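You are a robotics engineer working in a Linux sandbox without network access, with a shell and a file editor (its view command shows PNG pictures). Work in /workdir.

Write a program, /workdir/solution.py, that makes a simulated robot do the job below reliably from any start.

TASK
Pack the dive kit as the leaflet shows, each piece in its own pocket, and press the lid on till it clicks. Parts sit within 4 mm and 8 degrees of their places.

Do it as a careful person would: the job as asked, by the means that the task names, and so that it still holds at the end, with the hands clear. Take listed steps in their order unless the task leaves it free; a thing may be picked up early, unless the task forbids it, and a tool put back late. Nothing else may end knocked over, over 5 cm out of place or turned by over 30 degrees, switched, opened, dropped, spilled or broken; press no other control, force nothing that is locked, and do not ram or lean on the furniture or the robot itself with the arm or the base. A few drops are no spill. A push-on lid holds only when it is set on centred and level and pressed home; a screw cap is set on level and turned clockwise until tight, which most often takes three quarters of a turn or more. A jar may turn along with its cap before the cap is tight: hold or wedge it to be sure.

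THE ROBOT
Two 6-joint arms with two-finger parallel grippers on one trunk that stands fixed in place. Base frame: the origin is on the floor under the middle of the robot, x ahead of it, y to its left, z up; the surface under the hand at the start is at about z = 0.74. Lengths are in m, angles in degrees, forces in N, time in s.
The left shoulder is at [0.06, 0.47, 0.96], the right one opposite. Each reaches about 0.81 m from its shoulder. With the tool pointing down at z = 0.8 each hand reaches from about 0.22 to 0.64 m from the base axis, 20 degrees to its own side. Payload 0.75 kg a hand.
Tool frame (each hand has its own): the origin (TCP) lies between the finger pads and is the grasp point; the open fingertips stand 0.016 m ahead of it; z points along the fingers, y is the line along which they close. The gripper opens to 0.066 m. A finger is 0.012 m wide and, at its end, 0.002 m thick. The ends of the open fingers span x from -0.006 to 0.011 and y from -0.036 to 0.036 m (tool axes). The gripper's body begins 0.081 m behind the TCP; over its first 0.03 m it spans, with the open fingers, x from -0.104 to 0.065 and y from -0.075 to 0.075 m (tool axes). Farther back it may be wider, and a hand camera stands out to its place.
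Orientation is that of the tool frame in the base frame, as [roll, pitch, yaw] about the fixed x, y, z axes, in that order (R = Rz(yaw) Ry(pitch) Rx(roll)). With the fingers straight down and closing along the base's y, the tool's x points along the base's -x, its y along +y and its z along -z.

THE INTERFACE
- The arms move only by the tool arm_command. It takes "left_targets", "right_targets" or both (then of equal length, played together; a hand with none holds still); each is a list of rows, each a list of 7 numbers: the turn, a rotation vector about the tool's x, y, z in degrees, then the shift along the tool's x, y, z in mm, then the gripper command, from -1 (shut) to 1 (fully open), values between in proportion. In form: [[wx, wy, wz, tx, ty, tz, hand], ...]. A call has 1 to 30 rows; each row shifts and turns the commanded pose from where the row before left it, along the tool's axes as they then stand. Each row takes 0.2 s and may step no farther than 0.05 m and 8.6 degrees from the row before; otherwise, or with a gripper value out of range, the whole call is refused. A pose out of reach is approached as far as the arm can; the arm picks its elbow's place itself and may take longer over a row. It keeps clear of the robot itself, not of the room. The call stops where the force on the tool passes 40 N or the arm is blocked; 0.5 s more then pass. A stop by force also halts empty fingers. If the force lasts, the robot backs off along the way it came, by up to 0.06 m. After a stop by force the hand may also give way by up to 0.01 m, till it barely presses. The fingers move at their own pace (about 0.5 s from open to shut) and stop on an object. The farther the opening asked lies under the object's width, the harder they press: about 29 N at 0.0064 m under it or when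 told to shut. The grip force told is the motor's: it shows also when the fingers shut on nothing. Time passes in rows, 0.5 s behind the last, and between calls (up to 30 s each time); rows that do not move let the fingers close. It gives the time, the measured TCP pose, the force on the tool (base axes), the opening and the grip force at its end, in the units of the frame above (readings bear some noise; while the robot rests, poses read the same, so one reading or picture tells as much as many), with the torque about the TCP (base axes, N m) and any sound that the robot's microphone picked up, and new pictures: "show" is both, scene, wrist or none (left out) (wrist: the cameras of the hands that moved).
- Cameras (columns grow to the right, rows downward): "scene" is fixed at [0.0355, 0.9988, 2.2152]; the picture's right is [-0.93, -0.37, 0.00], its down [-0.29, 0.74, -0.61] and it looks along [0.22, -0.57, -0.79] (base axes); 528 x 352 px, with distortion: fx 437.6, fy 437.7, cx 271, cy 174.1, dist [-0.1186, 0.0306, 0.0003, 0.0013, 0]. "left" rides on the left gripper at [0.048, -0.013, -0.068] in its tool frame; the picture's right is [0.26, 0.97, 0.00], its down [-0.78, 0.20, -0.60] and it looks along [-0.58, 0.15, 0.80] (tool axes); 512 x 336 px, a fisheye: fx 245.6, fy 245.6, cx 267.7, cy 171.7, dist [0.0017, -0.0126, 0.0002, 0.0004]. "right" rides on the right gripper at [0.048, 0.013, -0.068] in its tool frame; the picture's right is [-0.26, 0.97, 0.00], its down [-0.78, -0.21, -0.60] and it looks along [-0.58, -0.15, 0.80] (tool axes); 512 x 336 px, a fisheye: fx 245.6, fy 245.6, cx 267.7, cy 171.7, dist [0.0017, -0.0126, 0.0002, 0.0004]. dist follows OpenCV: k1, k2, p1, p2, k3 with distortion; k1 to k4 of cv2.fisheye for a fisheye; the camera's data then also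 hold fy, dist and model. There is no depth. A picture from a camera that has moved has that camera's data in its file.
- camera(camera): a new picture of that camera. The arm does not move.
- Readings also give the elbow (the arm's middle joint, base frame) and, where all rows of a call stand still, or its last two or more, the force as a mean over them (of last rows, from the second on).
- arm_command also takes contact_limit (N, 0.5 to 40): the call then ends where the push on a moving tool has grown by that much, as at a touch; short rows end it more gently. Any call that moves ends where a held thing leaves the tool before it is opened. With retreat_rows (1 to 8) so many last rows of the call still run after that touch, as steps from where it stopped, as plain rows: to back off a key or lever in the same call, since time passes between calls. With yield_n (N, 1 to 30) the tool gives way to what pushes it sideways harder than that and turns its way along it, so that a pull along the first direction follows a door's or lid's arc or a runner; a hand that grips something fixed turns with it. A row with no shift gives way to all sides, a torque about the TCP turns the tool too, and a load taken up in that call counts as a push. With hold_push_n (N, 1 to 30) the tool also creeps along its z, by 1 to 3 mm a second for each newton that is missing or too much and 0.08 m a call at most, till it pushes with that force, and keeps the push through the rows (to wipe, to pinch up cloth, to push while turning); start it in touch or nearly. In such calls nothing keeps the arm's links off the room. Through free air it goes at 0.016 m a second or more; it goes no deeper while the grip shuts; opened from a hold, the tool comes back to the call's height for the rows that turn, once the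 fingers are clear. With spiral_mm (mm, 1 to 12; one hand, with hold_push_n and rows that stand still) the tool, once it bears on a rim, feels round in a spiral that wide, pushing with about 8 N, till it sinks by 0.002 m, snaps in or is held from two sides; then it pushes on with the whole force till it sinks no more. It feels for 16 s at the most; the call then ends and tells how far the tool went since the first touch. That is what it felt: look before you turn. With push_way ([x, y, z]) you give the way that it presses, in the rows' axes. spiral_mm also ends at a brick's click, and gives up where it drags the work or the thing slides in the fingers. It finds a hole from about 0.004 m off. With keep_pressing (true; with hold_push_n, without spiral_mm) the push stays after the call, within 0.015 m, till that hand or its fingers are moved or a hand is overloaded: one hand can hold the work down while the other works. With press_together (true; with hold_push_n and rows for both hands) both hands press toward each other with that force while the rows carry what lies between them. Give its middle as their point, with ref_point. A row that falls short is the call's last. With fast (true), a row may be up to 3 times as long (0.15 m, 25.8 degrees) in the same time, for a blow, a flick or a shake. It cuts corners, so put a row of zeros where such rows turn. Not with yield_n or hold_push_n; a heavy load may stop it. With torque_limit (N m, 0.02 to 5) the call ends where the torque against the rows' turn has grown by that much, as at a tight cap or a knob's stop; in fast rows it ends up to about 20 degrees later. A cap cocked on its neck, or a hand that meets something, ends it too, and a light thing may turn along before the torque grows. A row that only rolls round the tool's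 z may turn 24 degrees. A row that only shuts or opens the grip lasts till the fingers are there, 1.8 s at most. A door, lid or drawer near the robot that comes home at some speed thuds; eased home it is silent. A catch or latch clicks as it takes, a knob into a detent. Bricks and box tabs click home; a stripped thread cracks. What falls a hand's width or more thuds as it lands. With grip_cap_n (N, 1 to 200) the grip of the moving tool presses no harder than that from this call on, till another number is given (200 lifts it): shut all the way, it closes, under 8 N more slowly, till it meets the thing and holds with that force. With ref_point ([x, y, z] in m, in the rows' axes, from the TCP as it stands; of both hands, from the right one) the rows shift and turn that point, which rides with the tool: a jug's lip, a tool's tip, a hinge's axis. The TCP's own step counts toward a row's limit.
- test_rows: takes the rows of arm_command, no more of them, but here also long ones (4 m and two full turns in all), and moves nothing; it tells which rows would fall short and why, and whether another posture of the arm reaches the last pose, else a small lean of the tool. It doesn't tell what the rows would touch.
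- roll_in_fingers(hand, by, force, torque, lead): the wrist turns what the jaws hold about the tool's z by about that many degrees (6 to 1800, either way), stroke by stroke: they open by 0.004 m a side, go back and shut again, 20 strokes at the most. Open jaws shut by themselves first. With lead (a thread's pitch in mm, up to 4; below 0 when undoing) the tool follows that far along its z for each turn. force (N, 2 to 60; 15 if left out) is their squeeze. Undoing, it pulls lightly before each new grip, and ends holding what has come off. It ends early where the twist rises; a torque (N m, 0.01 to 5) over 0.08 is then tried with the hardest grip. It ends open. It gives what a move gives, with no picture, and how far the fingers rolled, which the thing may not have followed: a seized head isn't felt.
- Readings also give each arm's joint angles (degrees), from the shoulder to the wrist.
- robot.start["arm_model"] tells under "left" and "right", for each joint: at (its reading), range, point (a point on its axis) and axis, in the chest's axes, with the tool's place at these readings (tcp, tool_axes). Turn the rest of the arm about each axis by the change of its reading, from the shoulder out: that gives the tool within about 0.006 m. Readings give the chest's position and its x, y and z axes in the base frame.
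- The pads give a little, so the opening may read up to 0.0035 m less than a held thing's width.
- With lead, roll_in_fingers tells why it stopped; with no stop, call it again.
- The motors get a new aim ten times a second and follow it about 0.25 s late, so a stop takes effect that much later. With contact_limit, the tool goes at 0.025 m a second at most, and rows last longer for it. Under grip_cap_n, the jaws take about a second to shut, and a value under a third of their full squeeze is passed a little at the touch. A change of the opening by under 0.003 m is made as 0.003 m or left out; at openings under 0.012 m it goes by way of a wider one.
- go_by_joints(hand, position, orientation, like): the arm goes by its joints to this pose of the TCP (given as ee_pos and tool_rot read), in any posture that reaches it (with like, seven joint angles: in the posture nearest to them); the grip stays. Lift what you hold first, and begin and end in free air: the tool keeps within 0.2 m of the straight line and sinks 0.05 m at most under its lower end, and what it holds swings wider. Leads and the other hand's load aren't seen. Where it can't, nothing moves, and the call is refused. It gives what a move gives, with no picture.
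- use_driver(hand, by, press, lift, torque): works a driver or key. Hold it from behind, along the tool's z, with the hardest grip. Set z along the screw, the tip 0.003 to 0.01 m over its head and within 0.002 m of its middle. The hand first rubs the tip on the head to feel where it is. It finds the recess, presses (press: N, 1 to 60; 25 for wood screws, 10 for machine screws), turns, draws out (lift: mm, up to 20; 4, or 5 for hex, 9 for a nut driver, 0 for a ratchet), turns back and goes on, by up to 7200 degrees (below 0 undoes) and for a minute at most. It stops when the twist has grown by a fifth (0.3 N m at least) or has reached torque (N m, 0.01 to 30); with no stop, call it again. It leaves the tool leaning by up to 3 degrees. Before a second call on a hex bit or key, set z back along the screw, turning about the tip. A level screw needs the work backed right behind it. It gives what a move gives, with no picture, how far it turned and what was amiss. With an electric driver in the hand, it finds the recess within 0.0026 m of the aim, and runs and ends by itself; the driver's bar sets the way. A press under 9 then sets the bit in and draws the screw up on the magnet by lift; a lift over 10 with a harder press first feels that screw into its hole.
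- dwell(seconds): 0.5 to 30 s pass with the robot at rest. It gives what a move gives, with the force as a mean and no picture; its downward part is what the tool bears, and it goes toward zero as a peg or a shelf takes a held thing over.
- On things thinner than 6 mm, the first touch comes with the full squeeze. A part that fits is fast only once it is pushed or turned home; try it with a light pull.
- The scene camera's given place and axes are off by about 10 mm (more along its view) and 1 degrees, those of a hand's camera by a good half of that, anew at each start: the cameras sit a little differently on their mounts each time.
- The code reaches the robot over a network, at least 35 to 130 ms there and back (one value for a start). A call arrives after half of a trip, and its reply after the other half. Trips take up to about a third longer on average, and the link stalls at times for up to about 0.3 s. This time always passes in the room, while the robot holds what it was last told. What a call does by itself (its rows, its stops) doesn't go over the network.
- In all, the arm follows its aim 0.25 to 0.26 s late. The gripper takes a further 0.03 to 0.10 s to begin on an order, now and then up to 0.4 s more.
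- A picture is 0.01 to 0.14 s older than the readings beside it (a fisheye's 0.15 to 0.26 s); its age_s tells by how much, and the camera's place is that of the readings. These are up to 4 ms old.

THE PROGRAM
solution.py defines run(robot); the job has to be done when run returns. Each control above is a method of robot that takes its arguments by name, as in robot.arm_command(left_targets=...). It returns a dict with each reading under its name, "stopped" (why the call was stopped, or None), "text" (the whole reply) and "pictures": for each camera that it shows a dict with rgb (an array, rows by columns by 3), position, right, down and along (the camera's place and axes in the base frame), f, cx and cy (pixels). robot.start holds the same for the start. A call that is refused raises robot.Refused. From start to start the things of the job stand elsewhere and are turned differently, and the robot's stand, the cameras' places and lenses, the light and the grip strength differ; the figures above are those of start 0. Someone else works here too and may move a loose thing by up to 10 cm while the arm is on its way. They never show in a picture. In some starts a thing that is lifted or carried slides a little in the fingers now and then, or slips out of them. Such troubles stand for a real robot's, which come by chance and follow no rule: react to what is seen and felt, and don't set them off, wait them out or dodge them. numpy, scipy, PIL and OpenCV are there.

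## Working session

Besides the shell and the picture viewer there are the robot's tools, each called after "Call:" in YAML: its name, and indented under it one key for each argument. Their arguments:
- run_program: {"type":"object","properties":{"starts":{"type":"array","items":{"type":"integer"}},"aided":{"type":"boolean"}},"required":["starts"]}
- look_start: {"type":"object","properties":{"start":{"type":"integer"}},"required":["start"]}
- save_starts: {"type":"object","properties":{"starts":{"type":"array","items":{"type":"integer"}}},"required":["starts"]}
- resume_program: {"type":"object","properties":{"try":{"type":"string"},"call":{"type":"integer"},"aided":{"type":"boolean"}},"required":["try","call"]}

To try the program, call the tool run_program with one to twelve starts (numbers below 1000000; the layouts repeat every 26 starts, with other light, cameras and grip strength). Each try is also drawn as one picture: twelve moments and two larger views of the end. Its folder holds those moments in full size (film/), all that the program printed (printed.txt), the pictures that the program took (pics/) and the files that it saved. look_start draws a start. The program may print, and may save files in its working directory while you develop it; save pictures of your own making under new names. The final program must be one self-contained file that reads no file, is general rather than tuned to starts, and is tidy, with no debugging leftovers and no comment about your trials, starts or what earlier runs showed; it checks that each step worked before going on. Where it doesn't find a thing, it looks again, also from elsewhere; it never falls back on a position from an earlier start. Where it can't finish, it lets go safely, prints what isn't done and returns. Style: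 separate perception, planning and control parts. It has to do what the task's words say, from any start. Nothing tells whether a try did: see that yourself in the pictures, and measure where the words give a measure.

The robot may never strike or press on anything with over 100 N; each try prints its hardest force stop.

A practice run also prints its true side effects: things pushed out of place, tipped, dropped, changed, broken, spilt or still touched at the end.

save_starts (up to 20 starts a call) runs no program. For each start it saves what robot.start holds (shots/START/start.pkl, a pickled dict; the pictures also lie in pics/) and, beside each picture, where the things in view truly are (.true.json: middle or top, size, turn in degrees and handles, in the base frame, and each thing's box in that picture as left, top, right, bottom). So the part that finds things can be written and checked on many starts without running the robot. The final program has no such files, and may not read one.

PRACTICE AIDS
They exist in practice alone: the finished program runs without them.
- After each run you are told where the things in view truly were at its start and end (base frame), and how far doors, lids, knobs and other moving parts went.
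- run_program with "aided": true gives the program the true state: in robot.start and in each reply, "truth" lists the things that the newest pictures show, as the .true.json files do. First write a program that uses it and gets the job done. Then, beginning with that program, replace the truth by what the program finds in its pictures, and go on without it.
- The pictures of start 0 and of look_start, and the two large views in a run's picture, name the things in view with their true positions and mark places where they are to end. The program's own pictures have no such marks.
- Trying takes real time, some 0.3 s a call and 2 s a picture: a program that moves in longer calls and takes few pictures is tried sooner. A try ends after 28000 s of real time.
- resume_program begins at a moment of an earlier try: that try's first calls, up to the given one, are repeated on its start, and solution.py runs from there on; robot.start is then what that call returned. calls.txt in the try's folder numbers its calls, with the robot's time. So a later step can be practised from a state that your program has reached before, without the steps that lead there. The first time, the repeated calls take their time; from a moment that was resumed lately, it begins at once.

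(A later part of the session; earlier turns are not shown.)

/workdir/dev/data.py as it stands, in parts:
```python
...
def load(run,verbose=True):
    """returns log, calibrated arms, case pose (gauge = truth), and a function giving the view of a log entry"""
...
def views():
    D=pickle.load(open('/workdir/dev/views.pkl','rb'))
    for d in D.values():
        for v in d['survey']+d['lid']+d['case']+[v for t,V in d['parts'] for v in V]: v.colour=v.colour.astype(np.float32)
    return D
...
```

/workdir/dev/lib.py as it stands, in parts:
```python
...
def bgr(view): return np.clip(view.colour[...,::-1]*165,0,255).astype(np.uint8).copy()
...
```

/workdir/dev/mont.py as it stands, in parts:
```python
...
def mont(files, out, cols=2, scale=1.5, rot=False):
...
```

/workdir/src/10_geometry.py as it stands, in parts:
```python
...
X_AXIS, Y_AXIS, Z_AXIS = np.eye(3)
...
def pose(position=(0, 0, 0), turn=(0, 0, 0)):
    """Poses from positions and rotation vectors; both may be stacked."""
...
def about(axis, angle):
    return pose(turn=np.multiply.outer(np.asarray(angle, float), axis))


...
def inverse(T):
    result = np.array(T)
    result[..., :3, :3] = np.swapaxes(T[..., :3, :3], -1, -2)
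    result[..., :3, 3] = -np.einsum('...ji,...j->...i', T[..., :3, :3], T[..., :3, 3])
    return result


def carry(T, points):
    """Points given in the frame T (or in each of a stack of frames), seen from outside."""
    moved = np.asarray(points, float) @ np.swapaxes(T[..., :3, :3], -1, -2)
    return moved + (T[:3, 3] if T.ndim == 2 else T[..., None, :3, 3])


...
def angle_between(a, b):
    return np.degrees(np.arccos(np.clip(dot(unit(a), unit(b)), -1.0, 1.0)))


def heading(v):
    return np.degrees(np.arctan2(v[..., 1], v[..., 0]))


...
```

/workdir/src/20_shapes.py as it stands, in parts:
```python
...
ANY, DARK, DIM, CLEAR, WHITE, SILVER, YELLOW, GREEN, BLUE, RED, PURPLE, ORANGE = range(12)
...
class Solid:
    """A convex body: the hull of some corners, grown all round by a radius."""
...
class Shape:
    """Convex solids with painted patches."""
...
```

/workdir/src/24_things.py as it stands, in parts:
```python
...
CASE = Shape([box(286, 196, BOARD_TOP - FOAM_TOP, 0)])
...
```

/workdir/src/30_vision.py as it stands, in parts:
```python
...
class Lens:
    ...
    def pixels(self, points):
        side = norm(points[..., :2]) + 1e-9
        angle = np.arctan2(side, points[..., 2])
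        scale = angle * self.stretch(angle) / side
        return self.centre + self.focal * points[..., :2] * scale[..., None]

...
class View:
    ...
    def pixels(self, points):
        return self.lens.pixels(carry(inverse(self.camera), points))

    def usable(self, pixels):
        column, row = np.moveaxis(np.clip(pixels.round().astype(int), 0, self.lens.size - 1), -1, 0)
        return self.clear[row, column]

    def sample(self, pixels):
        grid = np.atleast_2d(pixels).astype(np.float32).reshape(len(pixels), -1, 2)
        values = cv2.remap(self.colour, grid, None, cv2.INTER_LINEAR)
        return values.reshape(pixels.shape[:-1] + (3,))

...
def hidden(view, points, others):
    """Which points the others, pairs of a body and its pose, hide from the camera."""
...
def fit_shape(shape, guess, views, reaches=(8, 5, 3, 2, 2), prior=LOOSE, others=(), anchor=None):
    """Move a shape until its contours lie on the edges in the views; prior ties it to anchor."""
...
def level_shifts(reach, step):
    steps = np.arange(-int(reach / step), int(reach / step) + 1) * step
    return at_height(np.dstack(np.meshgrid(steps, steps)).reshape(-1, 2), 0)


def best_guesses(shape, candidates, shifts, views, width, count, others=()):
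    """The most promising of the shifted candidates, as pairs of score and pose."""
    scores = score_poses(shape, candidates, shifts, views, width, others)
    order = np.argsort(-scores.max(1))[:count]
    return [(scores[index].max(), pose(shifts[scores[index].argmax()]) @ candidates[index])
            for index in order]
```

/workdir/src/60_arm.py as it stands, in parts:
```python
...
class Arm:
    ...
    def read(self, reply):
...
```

```bash
cd /workdir; cat dev/common.py dev/rec.py dev/data.py dev/e9.py dev/build.sh; cat dev/lib.py
```

```text
KN={k.name:k for k in KIT+[LID]}
def kind_of(name): return ([k for n,k in KN.items() if n in name]+[None])[0]
def tpose(t): return pose(np.array(t['centre'])*1000,(0,0,t['yaw']))
def truth_guesses(t):
    P=tpose(t)
    if t['tilt']<45: return [P]
    if t['tilt']>150: return [P@about(X_AXIS,180)]
    return [pose(P[:3,3])@about(Z_AXIS,y)@about(a,t['tilt']) for y in range(0,360,15) for a in (X_AXIS,Y_AXIS)]
class Exp:
    def __init__(s,robot):
        s.R=R=Recorder(robot); s.arms=arms={h:Arm(R,h) for h in ('left','right')}; R.arms=arms
        s.truth=truth=[t for t in robot.start['truth'] if kind_of(t['name'])]
        c=np.array([t for t in truth if t['name']=='red filter'][0]['centre'])*1000+[10,240,14]; s.case=C=pose(c,(0,0,-90))
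        s.parts=[Part(kind_of(t['name']),truth_guesses(t)[0]) for t in truth]
        for p,t in zip(s.parts,truth): p.t=t; p.seen=False
        s.home={h:arms[h].kinematics.ideal_joints(pose((360,380*(1 if h=='left' else -1),980))@about(Y_AXIS,-15)@POINTING_DOWN) for h in arms}
        s.parked={}
    def obstacles(s,but=None): return [(b,s.case) for b in FURNITURE]+[(p.kind.shape,p.pose) for p in s.parts if p is not but]
    def travel(s,a,q,show=False,held=None,g=None,wanted=25):
        balls=gripper_balls(a.opening)
        if held is not None:
            b=outline_balls(held.kind.shape); balls=(np.vstack([balls[0],carry(inverse(g),b[0])]),np.r_[balls[1],b[1]])
        a.follow(plan_route(a.kinematics,a.joints,q,balls,s.obstacles(held),wanted),rest=3 if show else 0,show=show)
    def use(s,arm):
        for h,a in s.arms.items():
            if a is not arm and not s.parked.get(h): s.travel(a,s.home[h]); s.parked[h]=True
        s.parked[arm.side]=False
    def calibrate(s):
        R=s.R; arms=s.arms; C=s.case; OB=[(b,C) for b in (box(3000,3000,-500,0),SIDE_WALL,LEAFLET)]
        for h,a in arms.items():
            R.tag='sync'; a.go_by_joints(s.home[h]); s.parked[h]=True; R.tag='finger'; pics=[]
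            for w in (16,40,66): a.set_grip(w); a.look(); pics.append((a.reply['pictures'][h]['rgb'],a.opening))
            a.mount,q=find_mount(a.lens,a.mount,pics); a.finger_masks={}
        for h,a in arms.items():
            s.use(a); R.tag='case'; sg=1 if h=='left' else -1
            Q=np.vstack([viewpoints(a,C[:3,3]+[0,25*sg,0],d,OB,59,24)[0] for d in (170,230)]); Q=Q[np.abs(Q[:,5])<130]; Q=list(Q[most_varied(Q*[3,3,2,1,1,0.5],9)])
            while Q:
                s.travel(a,Q.pop(int(np.argmin([np.abs(q-a.joints).max() for q in Q]))),True,wanted=45); v=a.view(); f=acquire_case(v,C)
                if f.quality>0.6: a.sightings.append(Sighting(v,f))
        _,m=calibrate(list(arms.values()),C,False); print('misfit',m.round(1),R.log[-1]['reply']['clock'])
    def true_of(s,part,near):
        T=[t for t in s.R.log[-1]['reply'].get('truth',[]) if kind_of(t['name']) is part.kind]
        return min(T,key=lambda t:norm(tpose(t)[:3,3]-near[:3,3])) if T else None
    def vs_truth(s,part,P):
        t=s.true_of(part,P)
        return 'none' if t is None else '%s yaw %.1f tilt %.1f/%d'%((P[:3,3]-tpose(t)[:3,3]).round(1),wrap(2*(heading(P[:3,0])-t['yaw']))/2,angle_between(P[:3,2],Z_AXIS),t['tilt'])
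    def inspect(s,part):
        a=s.arms['left' if part.pose[1,3]>100 else 'right']; s.use(a); s.R.tag='inspect'; V=[]
        for d in (150,175,200,240):
            Q,S=viewpoints(a,part.pose[:3,3],d,s.obstacles(),33)
            if len(Q)>8: break
        for q in Q[most_varied(S,2,np.abs(Q-a.joints).max(1).argmin())]: s.travel(a,q,True); V.append(a.view())
        t=s.true_of(part,part.pose); G=truth_guesses(t); O=s.obstacles(part)[3:]
        if len(G)>1: G=[g for _,g in best_guesses(part.kind.shape,G,level_shifts(2,2),V,2,4)]
        f=max((fit_shape(part.kind.shape,g,V,(12,8,8,5,5,3,2,2),others=O) for g in G),key=lambda f:f.quality); part.pose=f.pose
        if part.kind.folds==ROUND and abs(f.pose[2,2])<0.98:
            x=unit(np.cross(Z_AXIS,f.pose[:3,2])); part.pose=frame(x,np.cross(f.pose[:3,2],x),f.pose[:3,3])
        print('  seen q%.2f'%f.quality,s.vs_truth(part,f.pose))
    def lower(s,a,target,focus,heights,tag):
        E=[]
        for hgt in heights:
            a.step_to(raised(target,hgt),focus); E.append(a.error(raised(target,hgt),focus)[:3].round(1))
        print('    ',tag,*E)
    def pick(s,part,a,tool,w):
        s.use(a); s.R.tag='pick'; g=inverse(part.pose)@tool; a.grip=opening_for(w)
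        s.travel(a,a.kinematics.joints(raised(tool,LIFT)),True); v=a.view()
        f=fit_shape(part.kind.shape,part.pose,[v],(5,3,2,2),spread(1.5,1.5,0.6,1,1,2),s.obstacles(part)[3:]); print('  hover q%.2f'%f.quality,s.vs_truth(part,f.pose))
        part.pose=f.pose; tool=f.pose@g; a.go_by_joints(a.command)
        s.lower(a,tool,TIP,(22,13,6,2,0),'down'); ok=a.settle(tool,TIP,1.0,1.5,4); e=a.error(tool,TIP)
        a.set_grip(max(w-10,0)); a.set_grip(max(w-10,0)); g=inverse(part.pose)@a.tool; print('  closed',ok,e,'w %.1f of %.1f'%(a.opening,w),a.reply[a.side+'_grip_force'],a.error(tool,TIP))
        a.follow(tool_line(a.kinematics,a.tool,raised(tool,LIFT)),rest=2,show=True)
        return s.in_hand(part,a,g)
    def in_hand(s,part,a,g):
        v=a.view(); f=fit_shape(part.kind.shape,v.camera@inverse(a.mount)@inverse(g),[v],(12,8,5,3,2,2),spread(3,3,3,4,4,4)); g2=inverse(f.pose)@a.tool
        print('  in hand q%.2f w%.1f'%(f.quality,a.opening),'shift',twist_between(inverse(g),inverse(g2)).round(1),'truth',s.vs_truth(part,f.pose)); return g2
    def place(s,part,a,g,w,P,goal,seat,off=(0,0,0)):
        s.R.tag='place'; s.travel(a,a.kinematics.joints(raised(P@g,LIFT)),True,part,g,15); g=s.in_hand(part,a,g); sh=part.kind.shape
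        v=a.view(); part.pose=a.tool@inverse(g); f=fit_shape(CASE,s.case,[v],(3,2,2),spread(.7,.7,.7,.2,.2,.2),[(p.kind.shape,p.pose) for p in s.parts])
        print('  case q%.2f'%f.quality,twist_between(P,f.pose@inverse(s.case)@P)); a.go_by_joints(a.command)
        P=pose(off)@f.pose@inverse(s.case)@P; tool=P@g; focus=carry(inverse(g),P[:3,:3].T@[0,0,sh.bottom(P)-P[2,3]])
        if goal:
            rim=FOAM_TOP-sh.bottom(P); s.lower(a,tool,focus,np.arange(LIFT-7,rim+5,-6).tolist()+[rim+3],'down')
            n=len(s.R.log); ok=a.settle(raised(tool,rim+2.5),focus,0.4,1.3); print('  settled',ok,len(s.R.log)-n,a.error(raised(tool,rim+2.5),focus))
            for hgt in np.linspace(rim-2,0,int(rim/4)+1):
                a.step_to(raised(tool,hgt),focus,0.1); e=a.error(raised(tool,hgt),focus); print('     in %.0f'%(rim-hgt),e,a.force)
                if e[2]<-4: print('STALL'); break
        else: s.lower(a,tool,focus,(22,13,6,2.5,0.5),'down'); a.settle(tool,focus,2,0.7,3)
        a.look(); print('  before release',s.vs_truth(part,a.tool@inverse(g)))
        a.set_grip(opening_for(w)); a.set_grip(opening_for(w)); a.follow(tool_line(a.kinematics,a.tool,raised(tool,LIFT)),rest=2,show=True)
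        part.pose=seat if goal and dot(seat[:3,0],P[:3,0])>0 else seat@about(Z_AXIS,180) if goal else P
        f=fit_shape(sh,part.pose,[a.view()],(8,5,3,2,2),spread(2,2,2,2,2,2),s.obstacles(part)[3:]); print('  left q%.2f'%f.quality,'vs plan',twist_between(part.pose,f.pose).round(1),'truth',s.vs_truth(part,f.pose),'plan-truth',s.vs_truth(part,part.pose))
        if not goal: part.pose=f.pose
    def pack(s,kind,pocket,off=(0,0,0)):
        part=[p for p in s.parts if p.kind is kind and not p.packed][0]; seat=s.case@seat_in(pocket,kind); print('==',kind.name,'call',len(s.R.log)); s.inspect(part)
        tr=Transfer(kind,*release_poses(kind,seat),list(s.arms.values()),s.case,s.obstacles(part))
        for leg in range(3):
            c,a,tool,w=tr.first_grasp(part.pose); print(' leg',a.side,'cost %.1f tilt %.0f'%(c,angle_between(tool[:3,2],-Z_AXIS)),'tip',carry(inverse(part.pose)@tool,TIP))
            g=s.pick(part,a,tool,w); c,P,goal=tr.next_place(a,g,w); print('  to',goal,'%.1f'%c,P[:3,3])
            if not np.isfinite(c): raise Blocked('no place')
            s.place(part,a,g,w,P,goal,seat,off)
            if goal: part.packed=True; return


import pickle, time
np.set_printoptions(suppress=True, precision=2, linewidth=170)
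class Recorder:
    def __init__(s, robot):
        s.robot=robot; s.start=robot.start; s.Refused=robot.Refused; s.log=[dict(name='start',kw={},reply=robot.start,tag='start')]; s.tag=''; s.arms={}
    def __getattr__(s, name):
        def call(**kw):
            r=getattr(s.robot,name)(**kw); r2=dict(r); 
            s.log.append(dict(name=name,kw=kw,reply=r2,tag=s.tag,cmd={h:a.command.copy() for h,a in s.arms.items()})); return r
        return call
    def save(s): pickle.dump(s.log,open('log.pkl','wb'))
def truth_pose(t): return pose(np.array(t['centre'])*1000,(0,0,t['yaw']))
import sys; sys.path.insert(0,'/workdir/dev')
from lib import *
class FakeRobot:
    def __init__(s,start): s.start=start
def load(run,verbose=True):
    """returns log, calibrated arms, case pose (gauge = truth), and a function giving the view of a log entry"""
    log=pickle.load(open(f'/workdir/runs/{run}/log.pkl','rb')); st=log[0]['reply']; arms={h:Arm(FakeRobot(st),h) for h in ('left','right')}
    red=np.array([t for t in st['truth'] if t['name']=='red filter'][0]['centre'])*1000; case=pose((red[0]+10,red[1]+240,FOAM_TOP),(0,0,-90))
    def pics(tag,h): return [l for l in log[1:] if l['tag'].startswith(tag) and h in l['reply'].get('pictures',{})]
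    def view(l,h): arms[h].read(l['reply']); return arms[h].view()
    for h,a in arms.items():
        nom=a.mount; a.mount,q=find_mount(a.lens,a.mount,[(l['reply']['pictures'][h]['rgb'],l['reply'][h+'_gripper_width']*1000) for l in pics('finger',h)])
        Q=[]
        for l in pics('case',h):
            v=view(l,h); f=acquire_case(v,case); Q.append(f.quality)
            if f.quality>0.6: a.sightings.append(Sighting(v,f))
        if verbose: print(h,'mount',twist_between(nom,a.mount),round(q,2),'case',np.array(Q))
    _,m=calibrate(list(arms.values()),case,False)
    if verbose: print('misfit',m); [print(h,a.kinematics.offsets,twist_between(pose(a.kinematics.shoulder),a.kinematics.stand@pose(a.kinematics.shoulder)),twist_between(np.eye(4),a.kinematics.flange)) for h,a in arms.items()]
    return log,arms,case,pics,view
def topview(v,z,x0=250,x1=850,y0=-750,y1=100,cell=1.0):
    X,Y=np.meshgrid(np.arange(x1,x0,-cell),np.arange(y1,y0,-cell),indexing='ij'); px=v.pixels(np.dstack([X,Y,0*X+z]).reshape(-1,3)).reshape(X.shape+(2,))
    im=cv2.remap(bgr(v),px.astype(np.float32),None,cv2.INTER_CUBIC); im[~v.usable(px)]=0
    for x in range(-1000,1000,50):
        r=int((x1-x)/cell); c=int((y1-x)/cell); cv2.line(im,(0,r),(12,r),(0,255,255)); cv2.line(im,(c,0),(c,12),(0,255,255))
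        cv2.putText(im,str(x),(14,r+4),0,0.35,(0,0,255)); cv2.putText(im,str(x),(c-14,24),0,0.35,(0,0,255))
    return im
def views():
    D=pickle.load(open('/workdir/dev/views.pkl','rb'))
    for d in D.values():
        for v in d['survey']+d['lid']+d['case']+[v for t,V in d['parts'] for v in V]: v.colour=v.colour.astype(np.float32)
    return D
def crop(v,p,size,px=300):
    """pinhole re-rendering looking at p, z up"""
    e=v.camera[:3,3]; z=unit(p-e); x=unit(np.cross(z,Z_AXIS)); y=np.cross(z,x); g=np.linspace(-size/2,size/2,px)
    P=p+g[None,:,None]*x+g[:,None,None]*y; u=v.pixels(P.reshape(-1,3)).reshape(px,px,2).astype(np.float32)
    return cv2.remap((np.clip(v.colour[...,::-1]/1.55,0,1)**0.7*255).astype(np.uint8),u,None,cv2.INTER_CUBIC)
def face(v,P,origin,ex,ey,w,h,sc=5):
    g=np.arange(-w/2,w/2,1/sc); k=np.arange(h/2,-h/2,-1/sc); X=np.array(origin)+g[None,:,None]*np.array(ex)+k[:,None,None]*np.array(ey)
    u=v.pixels(carry(P,X.reshape(-1,3))).reshape(X.shape[:2]+(2,)).astype(np.float32)
    im=cv2.remap((np.clip(v.colour[...,::-1]/1.55,0,1)**0.7*255).astype(np.uint8),u,None,cv2.INTER_CUBIC)
    for a in range(-200,201,10):
        c=int((a+w/2)*sc); r=int((h/2-a)*sc); col=(0,0,255) if a==0 else (0,255,255)
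        cv2.line(im,(c,0),(c,7),col); cv2.line(im,(0,r),(7,r),col)
        for b in range(-200,201,10): cv2.circle(im,(c,int((h/2-b)*sc)),1,col if b==0 else (0,255,255),-1)
    return im
def tpose(t): return pose(np.array(t['centre'])*1000,(0,0,t['yaw']))
def run(robot):
    e=Exp(robot); R=e.R
    try:
        e.calibrate()
        part=[p for p in e.parts if p.kind is LID][0]; e.inspect(part); e.inspect(part)
        goal=e.case@pose((0,0,31))
        tr=Transfer(LID,goal@LID.twins,np.zeros(2),list(e.arms.values()),e.case,e.obstacles(part))
        c,a,tool,w=tr.first_grasp(part.pose); print(' leg',a.side,'cost %.1f tilt %.0f'%(c,angle_between(tool[:3,2],-Z_AXIS)),'tip',carry(inverse(part.pose)@tool,TIP),'axis',(inverse(part.pose)@tool)[:3,2])
        g=e.pick(part,a,tool,w); c,P,ok=tr.next_place(a,g,w); print('to',ok,c,P[:3,3],angle_between((P@g)[:3,2],-Z_AXIS),a.kinematics.joints(P@g))
        a.load=4.5
        a.follow(tool_line(a.kinematics,a.tool,raised(a.tool,40)),rest=2,show=True); g=e.in_hand(part,a,g)
        R.tag='place'; e.travel(a,a.kinematics.joints(raised(P@g,55)),True,part,g,15); g=e.in_hand(part,a,g); a.go_by_joints(a.command)
        f=fit_shape(CASE,e.case,[a.view()],(3,2,2),spread(.7,.7,.7,.2,.2,.2),[(LID.shape,a.tool@inverse(g))]) if 0 else None
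        tool=P@g; focus=carry(inverse(g),[0,0,-31.])
        def truth():
            t=e.true_of(part,P); return None if t is None else (np.array(t['centre'])*1000-e.case[:3,3],t['yaw'],t['tilt'])
        def heard(): return [x for x in a.reply['text'].split('\n') if 'sound' in x.lower() or 'click' in x.lower() or 'hear' in x.lower()]
        e.lower(a,tool,focus,(42,32,24,17,11,6),'down'); n=len(R.log); print(a.settle(raised(tool,3),focus,0.5,1.5),len(R.log)-n,a.error(raised(tool,3),focus),a.trim); a.look(); print(truth())
        for h in np.arange(0,-16,-3.):
            if h<-6: a.load=0
            a.step_to(raised(tool,h),focus,0.0); a.look()
            print('h',h,'z %.1f'%((a.tool@inverse(g))[2,3]-788),a.error(raised(tool,h),focus),a.force,truth(),heard(),'call',len(R.log))
        a.step_to(a.tool,focus,0.0); a.set_grip(30); a.set_grip(30); a.look(); print('released',truth(),heard())
        lid=P@pose((0,0,-7)); t0=a.tool; tip=carry(t0,TIP); touch=pose((0,0,lid[2,3]+3-tip[2]))@t0
        for h in (15,9,4,0,-2): a.step_to(raised(touch,h),TIP,0.0); print('to plate',h,a.error(raised(touch,h),TIP),a.force)
        touch=a.tool
        for F in (4,8,12,16,20,24,28,32,36):
            a.load=-F; q=a.kinematics.joints(touch); a.send([q-a.slack(q,np.array([0,1,0,0,0,0]))]*4,show=True); print('F',F,a.error(touch,TIP),a.force,truth(),heard(),a.joints-a.command)
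            if 'click' in a.reply['text']: print(a.reply['text'],list(a.reply)); break
        a.load=0; a.follow(tool_line(a.kinematics,a.tool,raised(a.tool,70)),rest=2,show=True); print(truth())
    except Blocked as x: print('BLOCKED',x,a.reply['text'])
    finally: R.save(); print('.'*2000)
#!/bin/bash
# build.sh [extra files]: src + extras -> solution.py
cd /workdir; cat src/*.py "$@" > solution.py; python -m py_compile solution.py
"""dev helper: exec all src modules into this namespace"""
import glob, pickle, sys, os, time
for _f in sorted(glob.glob('/workdir/src/*.py')):
    exec(compile(open(_f).read(), _f, 'exec'), globals())
np.set_printoptions(suppress=True, precision=2, linewidth=170)
sys.path.insert(0,'/workdir/dev')
from mont import mont
def read_pose(r,h):
    T=pose(np.array(r[h+'_ee_pos'])*1000); T[:3,:3]=Rotation.from_euler('xyz',r[h+'_tool_rot'],degrees=True).as_matrix(); return T
def pic_pose(p):
    T=pose(np.array(p['position'])*1000); T[:3,:3]=Rotation.from_matrix(np.array([p['right'],p['down'],p['along']]).T).as_matrix(); return T
NOM={'right':pose((47.8,12.7,-68.3)),'left':pose((47.8,-12.7,-68.3))}
NOM['right'][:3,:3]=Rotation.from_matrix([[-.2563,-.7758,-.5766],[.9666,-.2057,-.1528],[0,-.5965,.8026]]).as_matrix()
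NOM['left'][:3,:3]=Rotation.from_matrix([[.2559,-.7757,-.5769],[.9667,.2055,.1525],[0,-.5967,.8024]]).as_matrix()
def bgr(view): return np.clip(view.colour[...,::-1]*165,0,255).astype(np.uint8).copy()
def draw(view,items,sc=2,crop=None,others=(),reach=2):
    """items: (shape,pose). green = matched, red = not"""
    im=bgr(view); im[~view.clear]=im[~view.clear]*0.7+[30,0,30]
    im=cv2.resize(im,None,fx=sc,fy=sc,interpolation=cv2.INTER_CUBIC); U=[]
    for sh,P in items:
        c=visible_contour(view,sh,P,others); m=match_edges(view,sh,P,reach,others); r=m.residuals(view,P)[0]
        good={tuple(p.round(3)) for p,e,w in zip(m.point,r,m.weight) if abs(e)<1 and w>0.15}
        for p,u,ce in zip(c.point,view.pixels(carry(P,c.point)),c.certain):
            U.append(u); cv2.circle(im,tuple((((u+0.5)*sc-0.5)*8).round().astype(int)),6,((0,255,0) if ce else (255,255,0)) if tuple(p.round(3)) in good else ((0,0,255) if ce else (255,0,255)),-1,cv2.LINE_AA,3)
    if crop:
        cc=(np.min(U,0)+np.max(U,0))/2 if U else np.array([256,168]); im=cv2.getRectSubPix(im,(int(crop*sc),int(crop*sc)),tuple((cc*sc).round().astype(float)))
    return im
def shape_residual(view,shape,P,rays,others=()):
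    """signed px distance of measured rays (camera frame; with tangent sign) from the nearest model contour"""
    c=shape.contour(carry(inverse(P),view.camera[:3,3])); S=inverse(view.camera)@P
    d=unit(carry(S,c.point)); o=c.outward@S[:3,:3].T
    k=(rays[0]@d.T-2e-4*(1-np.abs(rays[1]@o.T))).argmax(1)
    return dot(rays[0]-d[k],o[k])*view.lens.focal[0]
def measured_rays(view,shape,P,reach,others=(),minw=0.15):
    m=match_edges(view,shape,P,reach,others); d=unit(carry(inverse(view.camera)@P,m.point)); k=m.weight>minw
    return (unit(d-m.plane*dot(d,m.plane)[:,None])[k],m.plane[k],m.weight[k])
```

```bash
cd /workdir; ls; ls -t view | head -20; ls shots | tr '\n' ' '; ls shots/6 shots/6/pics; cat dev/mont.py; cat dev/t20.py; cat dev/mkviews.py; head -c 1500 alltrue.txt
```

```text
__pycache__
alltrue.txt
dev
pics
runs
shots
solution.py
src
start0
view
a.png
b.png
c.png
scenes18.png
scenes9.png
scenes0.png
s1_right.png
s1_left.png
s1_scene.png
s0_right.png
s0_left.png
s0_scene.png
0 1 10 11 12 13 14 15 16 17 18 19 2 20 21 22 23 24 25 3 4 5 6 7 8 9 shots/6:
pics
start.pkl

shots/6/pics:
000_left.json
000_left.png
000_left.true.json
000_right.json
000_right.png
000_right.true.json
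000_scene.json
000_scene.png
000_scene.true.json
import sys, cv2, numpy as np
def mont(files, out, cols=2, scale=1.5, rot=False):
    ims=[]
    for f in files:
        i=cv2.imread(f) if isinstance(f,str) else f
        if rot: i=i[::-1,::-1].copy()
        i=cv2.resize(i,None,fx=scale,fy=scale,interpolation=cv2.INTER_CUBIC)
        if isinstance(f,str): cv2.putText(i,f.split('/')[-1][:-4],(5,18),0,0.6,(0,255,255),2)
        ims.append(i)
    H=max(i.shape[0] for i in ims); W=max(i.shape[1] for i in ims)
    ims=[np.pad(i,((0,H-i.shape[0]),(0,W-i.shape[1]),(0,0))) for i in ims]
    while len(ims)%cols: ims.append(np.zeros_like(ims[0]))
    cv2.imwrite(out,np.vstack([np.hstack(ims[r:r+cols]) for r in range(0,len(ims),cols)]))
if __name__=='__main__':
    mont(sys.argv[5:],sys.argv[1],int(sys.argv[2]),float(sys.argv[3]),int(sys.argv[4]))
from lib import *
import json
ims=[]
for s in range(26):
    st=pickle.load(open(f'/workdir/shots/{s}/start.pkl','rb')); p=st['pictures']['scene']; T=pic_pose(p)
    d=json.load(open(f'/workdir/shots/{s}/pics/000_scene.true.json')); d=d if isinstance(d,list) else d['things']
    txt=open('/workdir/alltrue.txt').read().split('--- start %d\n'%s)[1]; l=[x for x in txt.split('\n') if 'red filter' in x][0]; red=np.array(eval(l[l.index('['):l.index(']')+1]))*1000; c=red+[10,240,0]
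    cell=3.0; X,Y=np.meshgrid(np.arange(550,-250,-cell),np.arange(420,-700,-cell),indexing='ij'); P=np.dstack([X+c[0],Y+c[1],0*X+744]).reshape(-1,3)
    K=np.array([[p['f'],0,p['cx']],[0,p['fy'],p['cy']],[0,0,1]]); u=cv2.projectPoints(carry(inverse(T),P),np.zeros(3),np.zeros(3),K,np.array(p['dist']))[0].reshape(X.shape+(2,)).astype(np.float32)
    im=cv2.remap(p['rgb'][...,::-1].copy(),u,None,cv2.INTER_CUBIC)
    for x in (150,200,250): cv2.line(im,(0,int((550-x)/cell)),(400,int((550-x)/cell)),(0,0,255) if x==200 else (0,255,255))
    for y in (-143,143): cv2.line(im,(int((420-y)/cell),int((550-98)/cell)),(int((420-y)/cell),int((550+98)/cell)),(0,255,0))
    cv2.putText(im,str(s),(4,16),0,0.6,(0,0,255),2); ims.append(im[:220])
ims+=[0*ims[0]]*4
cv2.imwrite('/workdir/view/a.png',np.vstack([np.hstack(ims[i:i+5]) for i in range(0,30,5)]))
import sys; sys.path.insert(0,'dev')
from data import *
import re
D={}
for s in (0,9,13):
    log,arms,case,pics,view=load(f'010_start{s}')
    T={str(t['centre']):t for t in log[0]['reply']['truth']}; P={}
    for l in pics('part','right'):
        t=T[re.search(r'\[.*\]',l['tag']).group()]; v=view(l,'right'); v.colour=v.colour.astype(np.float16); P.setdefault(l['tag'],(t,[]))[1].append(v)
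    def half(V):
        for v in V: v.colour=v.colour.astype(np.float16)
        return V
    D[s]=dict(parts=list(P.values()),survey=half([view(l,'right') for l in pics('survey','right')]),lid=half([view(l,'left') for l in pics('lid','left')]),case=half([view(l,h) for h in arms for l in pics('case',h)]),casepose=case,truth=log[0]['reply']['truth'])
pickle.dump(D,open('dev/views.pkl','wb'))
--- start 0
  black knob screw   [0.411, -0.587, 0.762] yaw    22.0 tilt 180 z [0.74, 0.785] size [0.025, 0.025, 0.045]
  black knob screw   [0.482, -0.464, 0.761] yaw   173.0 tilt  90 z [0.747, 0.775] size [0.025, 0.025, 0.045]
  blue buckle        [0.337, -0.359, 0.761] yaw  -178.0 tilt   0 z [0.748, 0.774] size [0.04, 0.026, 0.026]
  blue buckle        [0.553, -0.474, 0.758] yaw    36.0 tilt  15 z [0.739, 0.776] size [0.04, 0.026, 0.026]
  clear case lid     [0.475, 0.325, 0.779] yaw     1.0 tilt   0 z [0.748, 0.81] size [0.286, 0.196, 0.062]
  green dive light   [0.315, -0.2, 0.76] yaw  -167.0 tilt  20 z [0.738, 0.783] size [0.04, 0.04, 0.03]
  kit camera         [0.65, -0.32, 0.763] yaw    18.0 tilt   0 z [0.748, 0.779] size [0.066, 0.046, 0.031]
  orange filter      [0.5, -0.18, 0.774] yaw     0.0 tilt   0 z [0.752, 0.796] size [0.052, 0.01, 0.044]
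  purple filter      [0.5, -0.24, 0.774] yaw     0.0 tilt   0 z [0.752, 0.796] size [0.052, 0.01, 0.044]
  red filter         [0.5, -0.21, 0.774] yaw     0.0 tilt   0 z [0.752, 0.796] size [0.052, 0.01, 0.044]
  silver housing     [0.61, -0.19, 0.768] yaw   -85.0 tilt   0 z [0.748, 0.788] size [0.08, 0.058, 0.04]
  twin charger       [0.64, -0.449, 0.762] yaw     1.0 tilt   0 z [0.748, 0.776] size [0.05, 0.044, 0.028]
  white battery      [0.5, -0.345, 0.769] yaw     0.0 tilt   0 z [0.752, 0.786] size [0.032, 0.011, 0.034]
  white battery      [0.5, -0.315, 0.769] yaw     0.0 tilt   0 z [0.752, 0.786] size [0.032, 0.011, 0.03
```

View /workdir/start0/pics/000_scene.png

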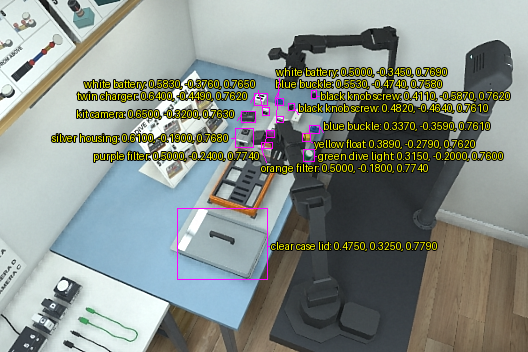

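```bash
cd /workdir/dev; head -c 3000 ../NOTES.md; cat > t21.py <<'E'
from data import *
D=views()
for s,d in D.items(): print(s,len(d['survey']),len(d['lid']),len(d['case']))
d=D[13]
mont([bgr(v) for v in d['survey']+d['lid']],'/workdir/view/a.png',4,0.9)
mont([bgr(v) for v in d['case']],'/workdir/view/b.png',5,0.7)
E
python t21.py
```

```text
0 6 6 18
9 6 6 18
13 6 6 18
```

View /workdir/view/a.png

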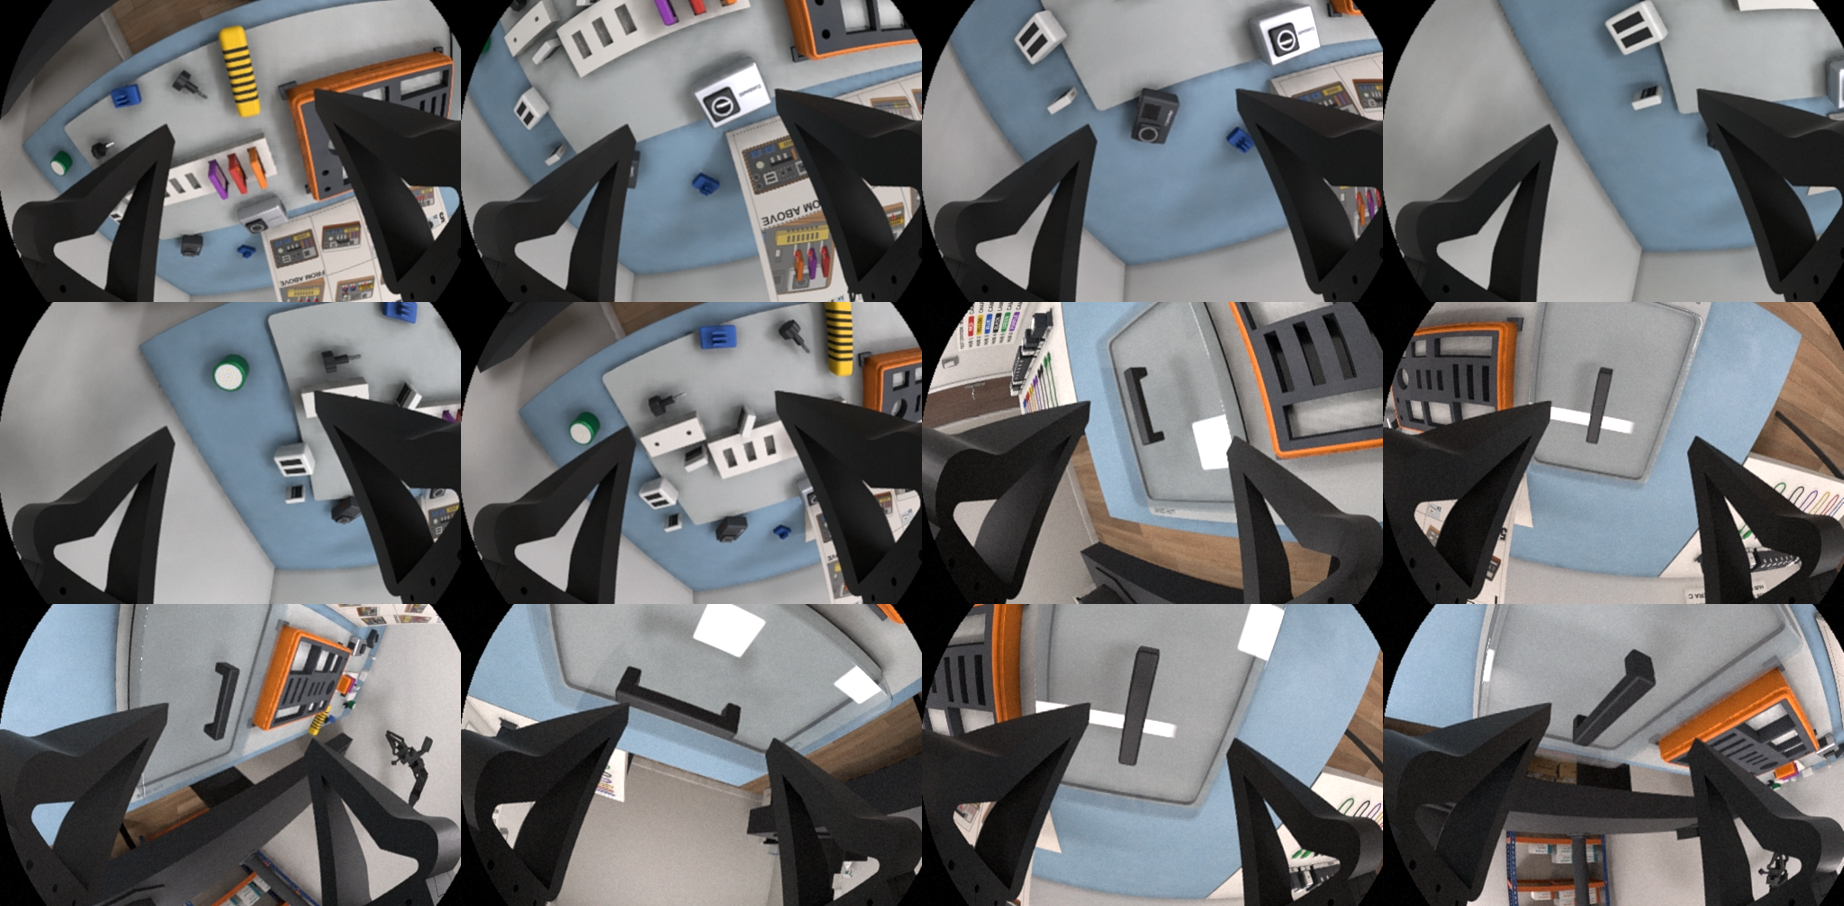

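View /workdir/view/b.png

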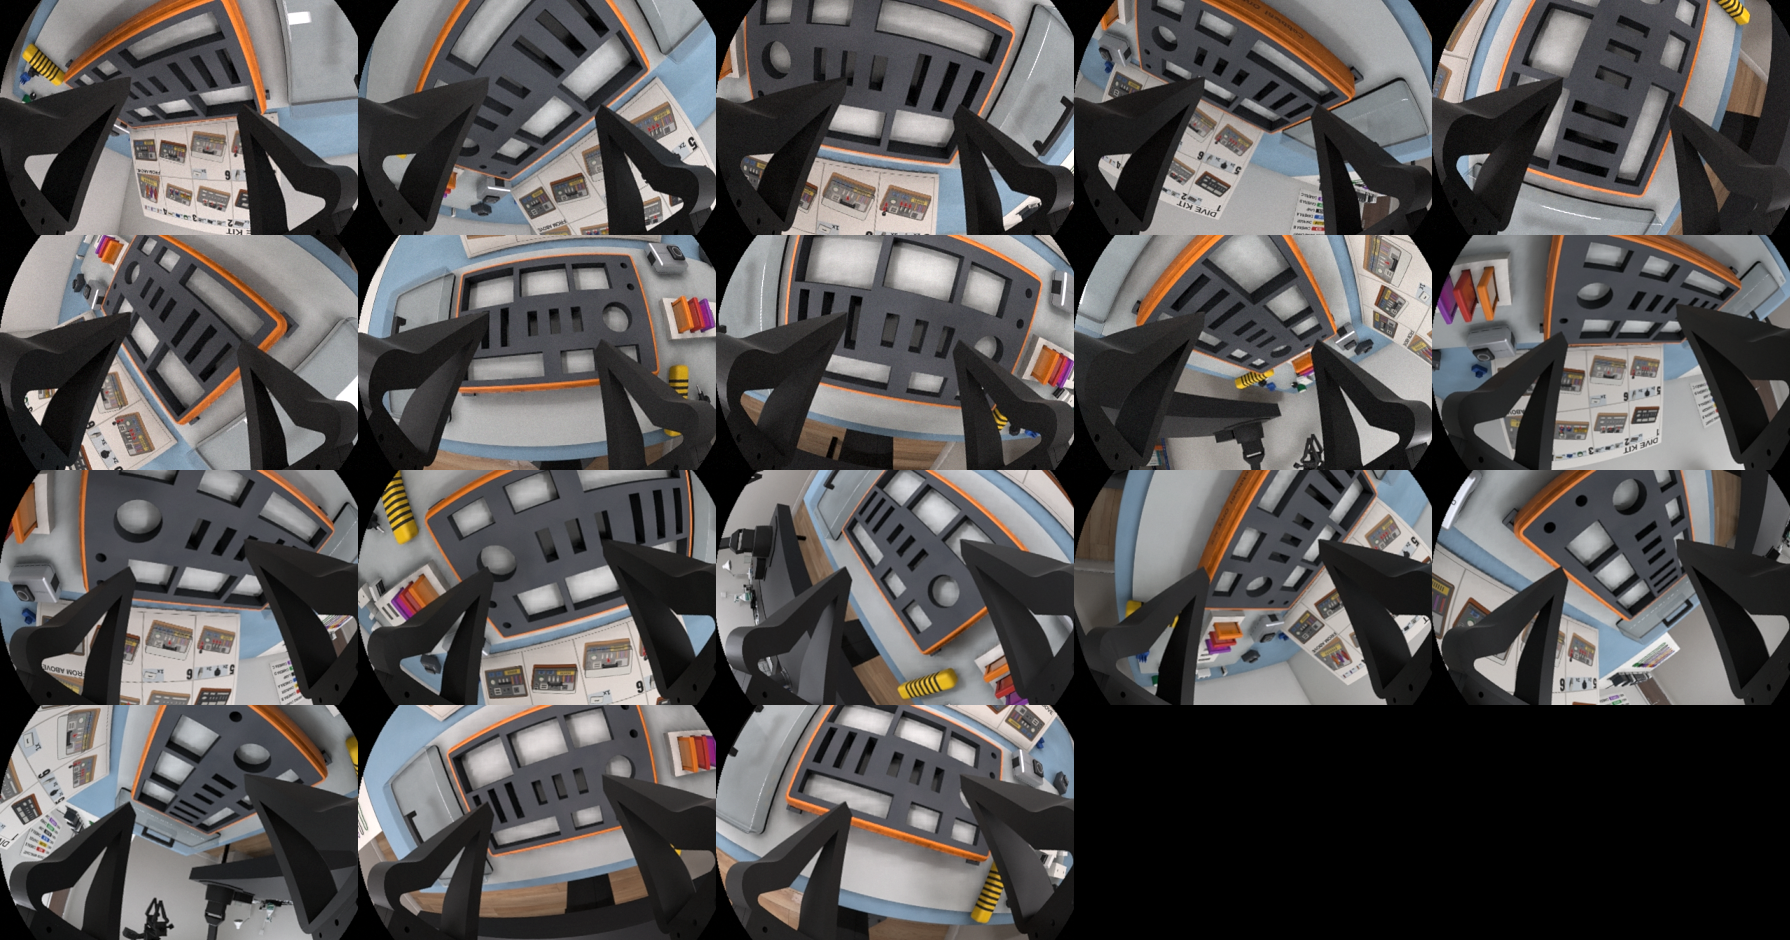

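```bash
cd /workdir; grep -ril leaflet --include=*.json --include=*.txt . | head; grep -i -h leaflet -r --include=*.txt runs | head -5; python - <<'E'
import json
d=json.load(open('shots/6/pics/000_scene.true.json'))
print(d if len(str(d))<300 else str(d)[:600]); 
T=d if isinstance(d,list) else d['things']
print([t['name'] for t in T])
print(open('shots/6/pics/000_scene.json').read())
E
```

```text
{'time_s': 0.0, 'things': [{'name': 'silver housing', 'centre': [0.669, -0.184, 0.766], 'size': [0.08, 0.058, 0.04], 'yaw': -93.0, 'tilt': 12, 'foot_top_z': [0.74, 0.792], 'box': [227, 116, 249, 135]}, {'name': 'kit camera', 'centre': [0.336, -0.159, 0.763], 'size': [0.066, 0.046, 0.031], 'yaw': 161.0, 'tilt': 0, 'foot_top_z': [0.748, 0.779], 'box': [312, 137, 334, 154]}, {'name': 'twin charger', 'centre': [0.624, -0.433, 0.762], 'size': [0.05, 0.044, 0.028], 'yaw': -136.0, 'tilt': 0, 'foot_top_z': [0.748, 0.776], 'box': [257, 81, 272, 94]}, {'name': 'yellow float', 'centre': [0.362, -0.299, 0
['silver housing', 'kit camera', 'twin charger', 'yellow float', 'green dive light', 'blue buckle', 'blue buckle', 'red filter', 'purple filter', 'orange filter', 'white battery', 'white battery', 'white battery', 'black knob screw', 'black knob screw', 'clear case lid']
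{"position": [0.335, 0.6392, 1.602], "right": [-0.976, -0.2178, 0.0], "down": [-0.1723, 0.7721, -0.6117], "along": [0.1332, -0.5971, -0.7911], "f": 312.4, "cx": 271.0, "cy": 174.1, "fy": 312.4, "dist": [-0.1186, 0.0306, 0.0003, 0.0013, 0], "model": "radial", "age_s": 0.047}
```

```bash
cd /workdir/dev; cat > t21.py <<'E'
from data import *
D=views()
ims=[]
for s,d in D.items():
    C=d['casepose']; V=d['case']+d['survey']+d['lid']
    X,Y=np.meshgrid(np.arange(-450,500,1.5),np.arange(480,100,-1.5)); P=carry(C,np.dstack([X,Y,0*X-48]).reshape(-1,3))
    S=[]
    for v in V:
        px=v.pixels(P).reshape(X.shape+(2,)); c=v.sample(px).astype(np.float32); ok=v.usable(px)&~hidden(v,P,[(CASE,C)]).reshape(X.shape); c[~ok]=np.nan; S.append(c)
    m=np.nanmedian(S,0); im=np.clip(np.nan_to_num(m)[...,::-1]*165,0,255).astype(np.uint8).copy()
    for x in range(-400,500,50): cv2.line(im,(int((x+450)/1.5),0),(int((x+450)/1.5),10),(0,0,255)); cv2.putText(im,str(x),(int((x+450)/1.5)-12,22),0,0.35,(0,0,255))
    for y in range(100,480,50): cv2.line(im,(0,int((480-y)/1.5)),(10,int((480-y)/1.5)),(0,0,255)); cv2.putText(im,str(y),(12,int((480-y)/1.5)+4),0,0.35,(0,0,255))
    ims.append(im)
mont(ims,'/workdir/view/a.png',2,1.4)
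E
python t21.py 2>&1 | grep -v Warn
```

```text
  m=np.nanmedian(S,0); im=np.clip(np.nan_to_num(m)[...,::-1]*165,0,255).astype(np.uint8).copy()
```

View /workdir/view/a.png

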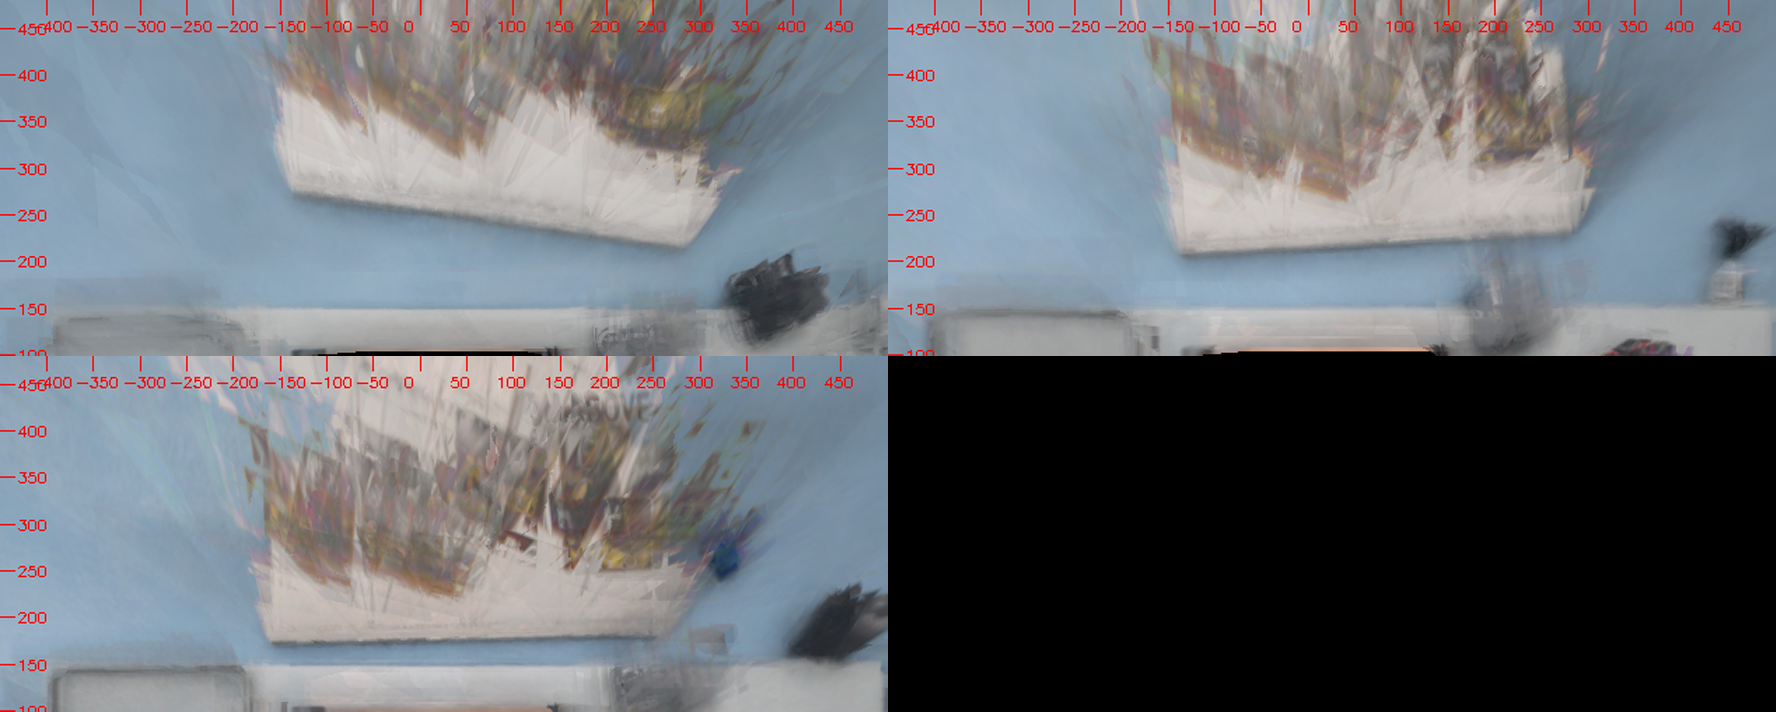

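```bash
cd /workdir/dev; cat > t21.py <<'E'
from data import *
D=views()
ims=[]
def sheet(L,W=420): 
    return Shape([Solid([(x,y,z) for x in (-W/2,W/2) for y in (0,1) for z in (0,L)],WHITE)],step=10)
for s,d in D.items():
    C=d['casepose']; V=d['case']+d['survey']+d['lid']; O=[(CASE,C)]
    sh=sheet(290); t=time.time()
    G=best_guesses(sh,[C@pose((50,210,-48),(0,0,y))@about(X_AXIS,-24) for y in range(-20,21,4)],level_shifts(90,6),V[::2],6,2,O); print(time.time()-t,[g[0] for g in G])
    f=fit_shape(sh,G[0][1],V,(12,8,5,3,2,2),others=O); L=inverse(C)@f.pose
    print(s,f.quality,L[:3,3],heading(L[:3,0]),angle_between(L[:3,2],Z_AXIS))
    S=[]
    X,Z=np.meshgrid(np.arange(-240,240,1.),np.arange(330,-20,-1.)); P=carry(f.pose,np.dstack([X,0*X,Z]).reshape(-1,3))
    for v in V:
        px=v.pixels(P).reshape(X.shape+(2,)); c=v.sample(px).astype(np.float32); ok=v.usable(px)&~hidden(v,P,[(CASE,C)]).reshape(X.shape); c[~ok]=np.nan; S.append(c)
    m=np.nanmedian(S,0); im=np.clip(np.nan_to_num(m)[...,::-1]*165,0,255).astype(np.uint8).copy()
    for x in range(-210,220,30): cv2.line(im,(x+240,0),(x+240,10),(0,0,255))
    for z in range(0,330,50): cv2.line(im,(0,330-z),(10,330-z),(0,0,255))
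    ims.append(im)
mont(ims,'/workdir/view/a.png',2,1.8)
E
python t21.py 2>&1 | grep -v -i -e Warn -e nanmed
```

```text
3.1529383659362793 [np.float64(0.6540271862981368), np.float64(0.5439901398336026)]
0 0.8944241030791881 [ 71.78 238.55 -42.9 ] -7.798616581469552 29.251918817553776
2.769418478012085 [np.float64(0.5754483589080678), np.float64(0.5281709101277083)]
9 0.8759759522300958 [ 73.26 214.09 -42.6 ] 3.251388615492744 29.682805336594186
2.773404359817505 [np.float64(0.6160986829969287), np.float64(0.5537402492619174)]
13 0.8844444110380549 [ 51.1  173.33 -42.54] 1.3506003706973062 29.80399282718604
```

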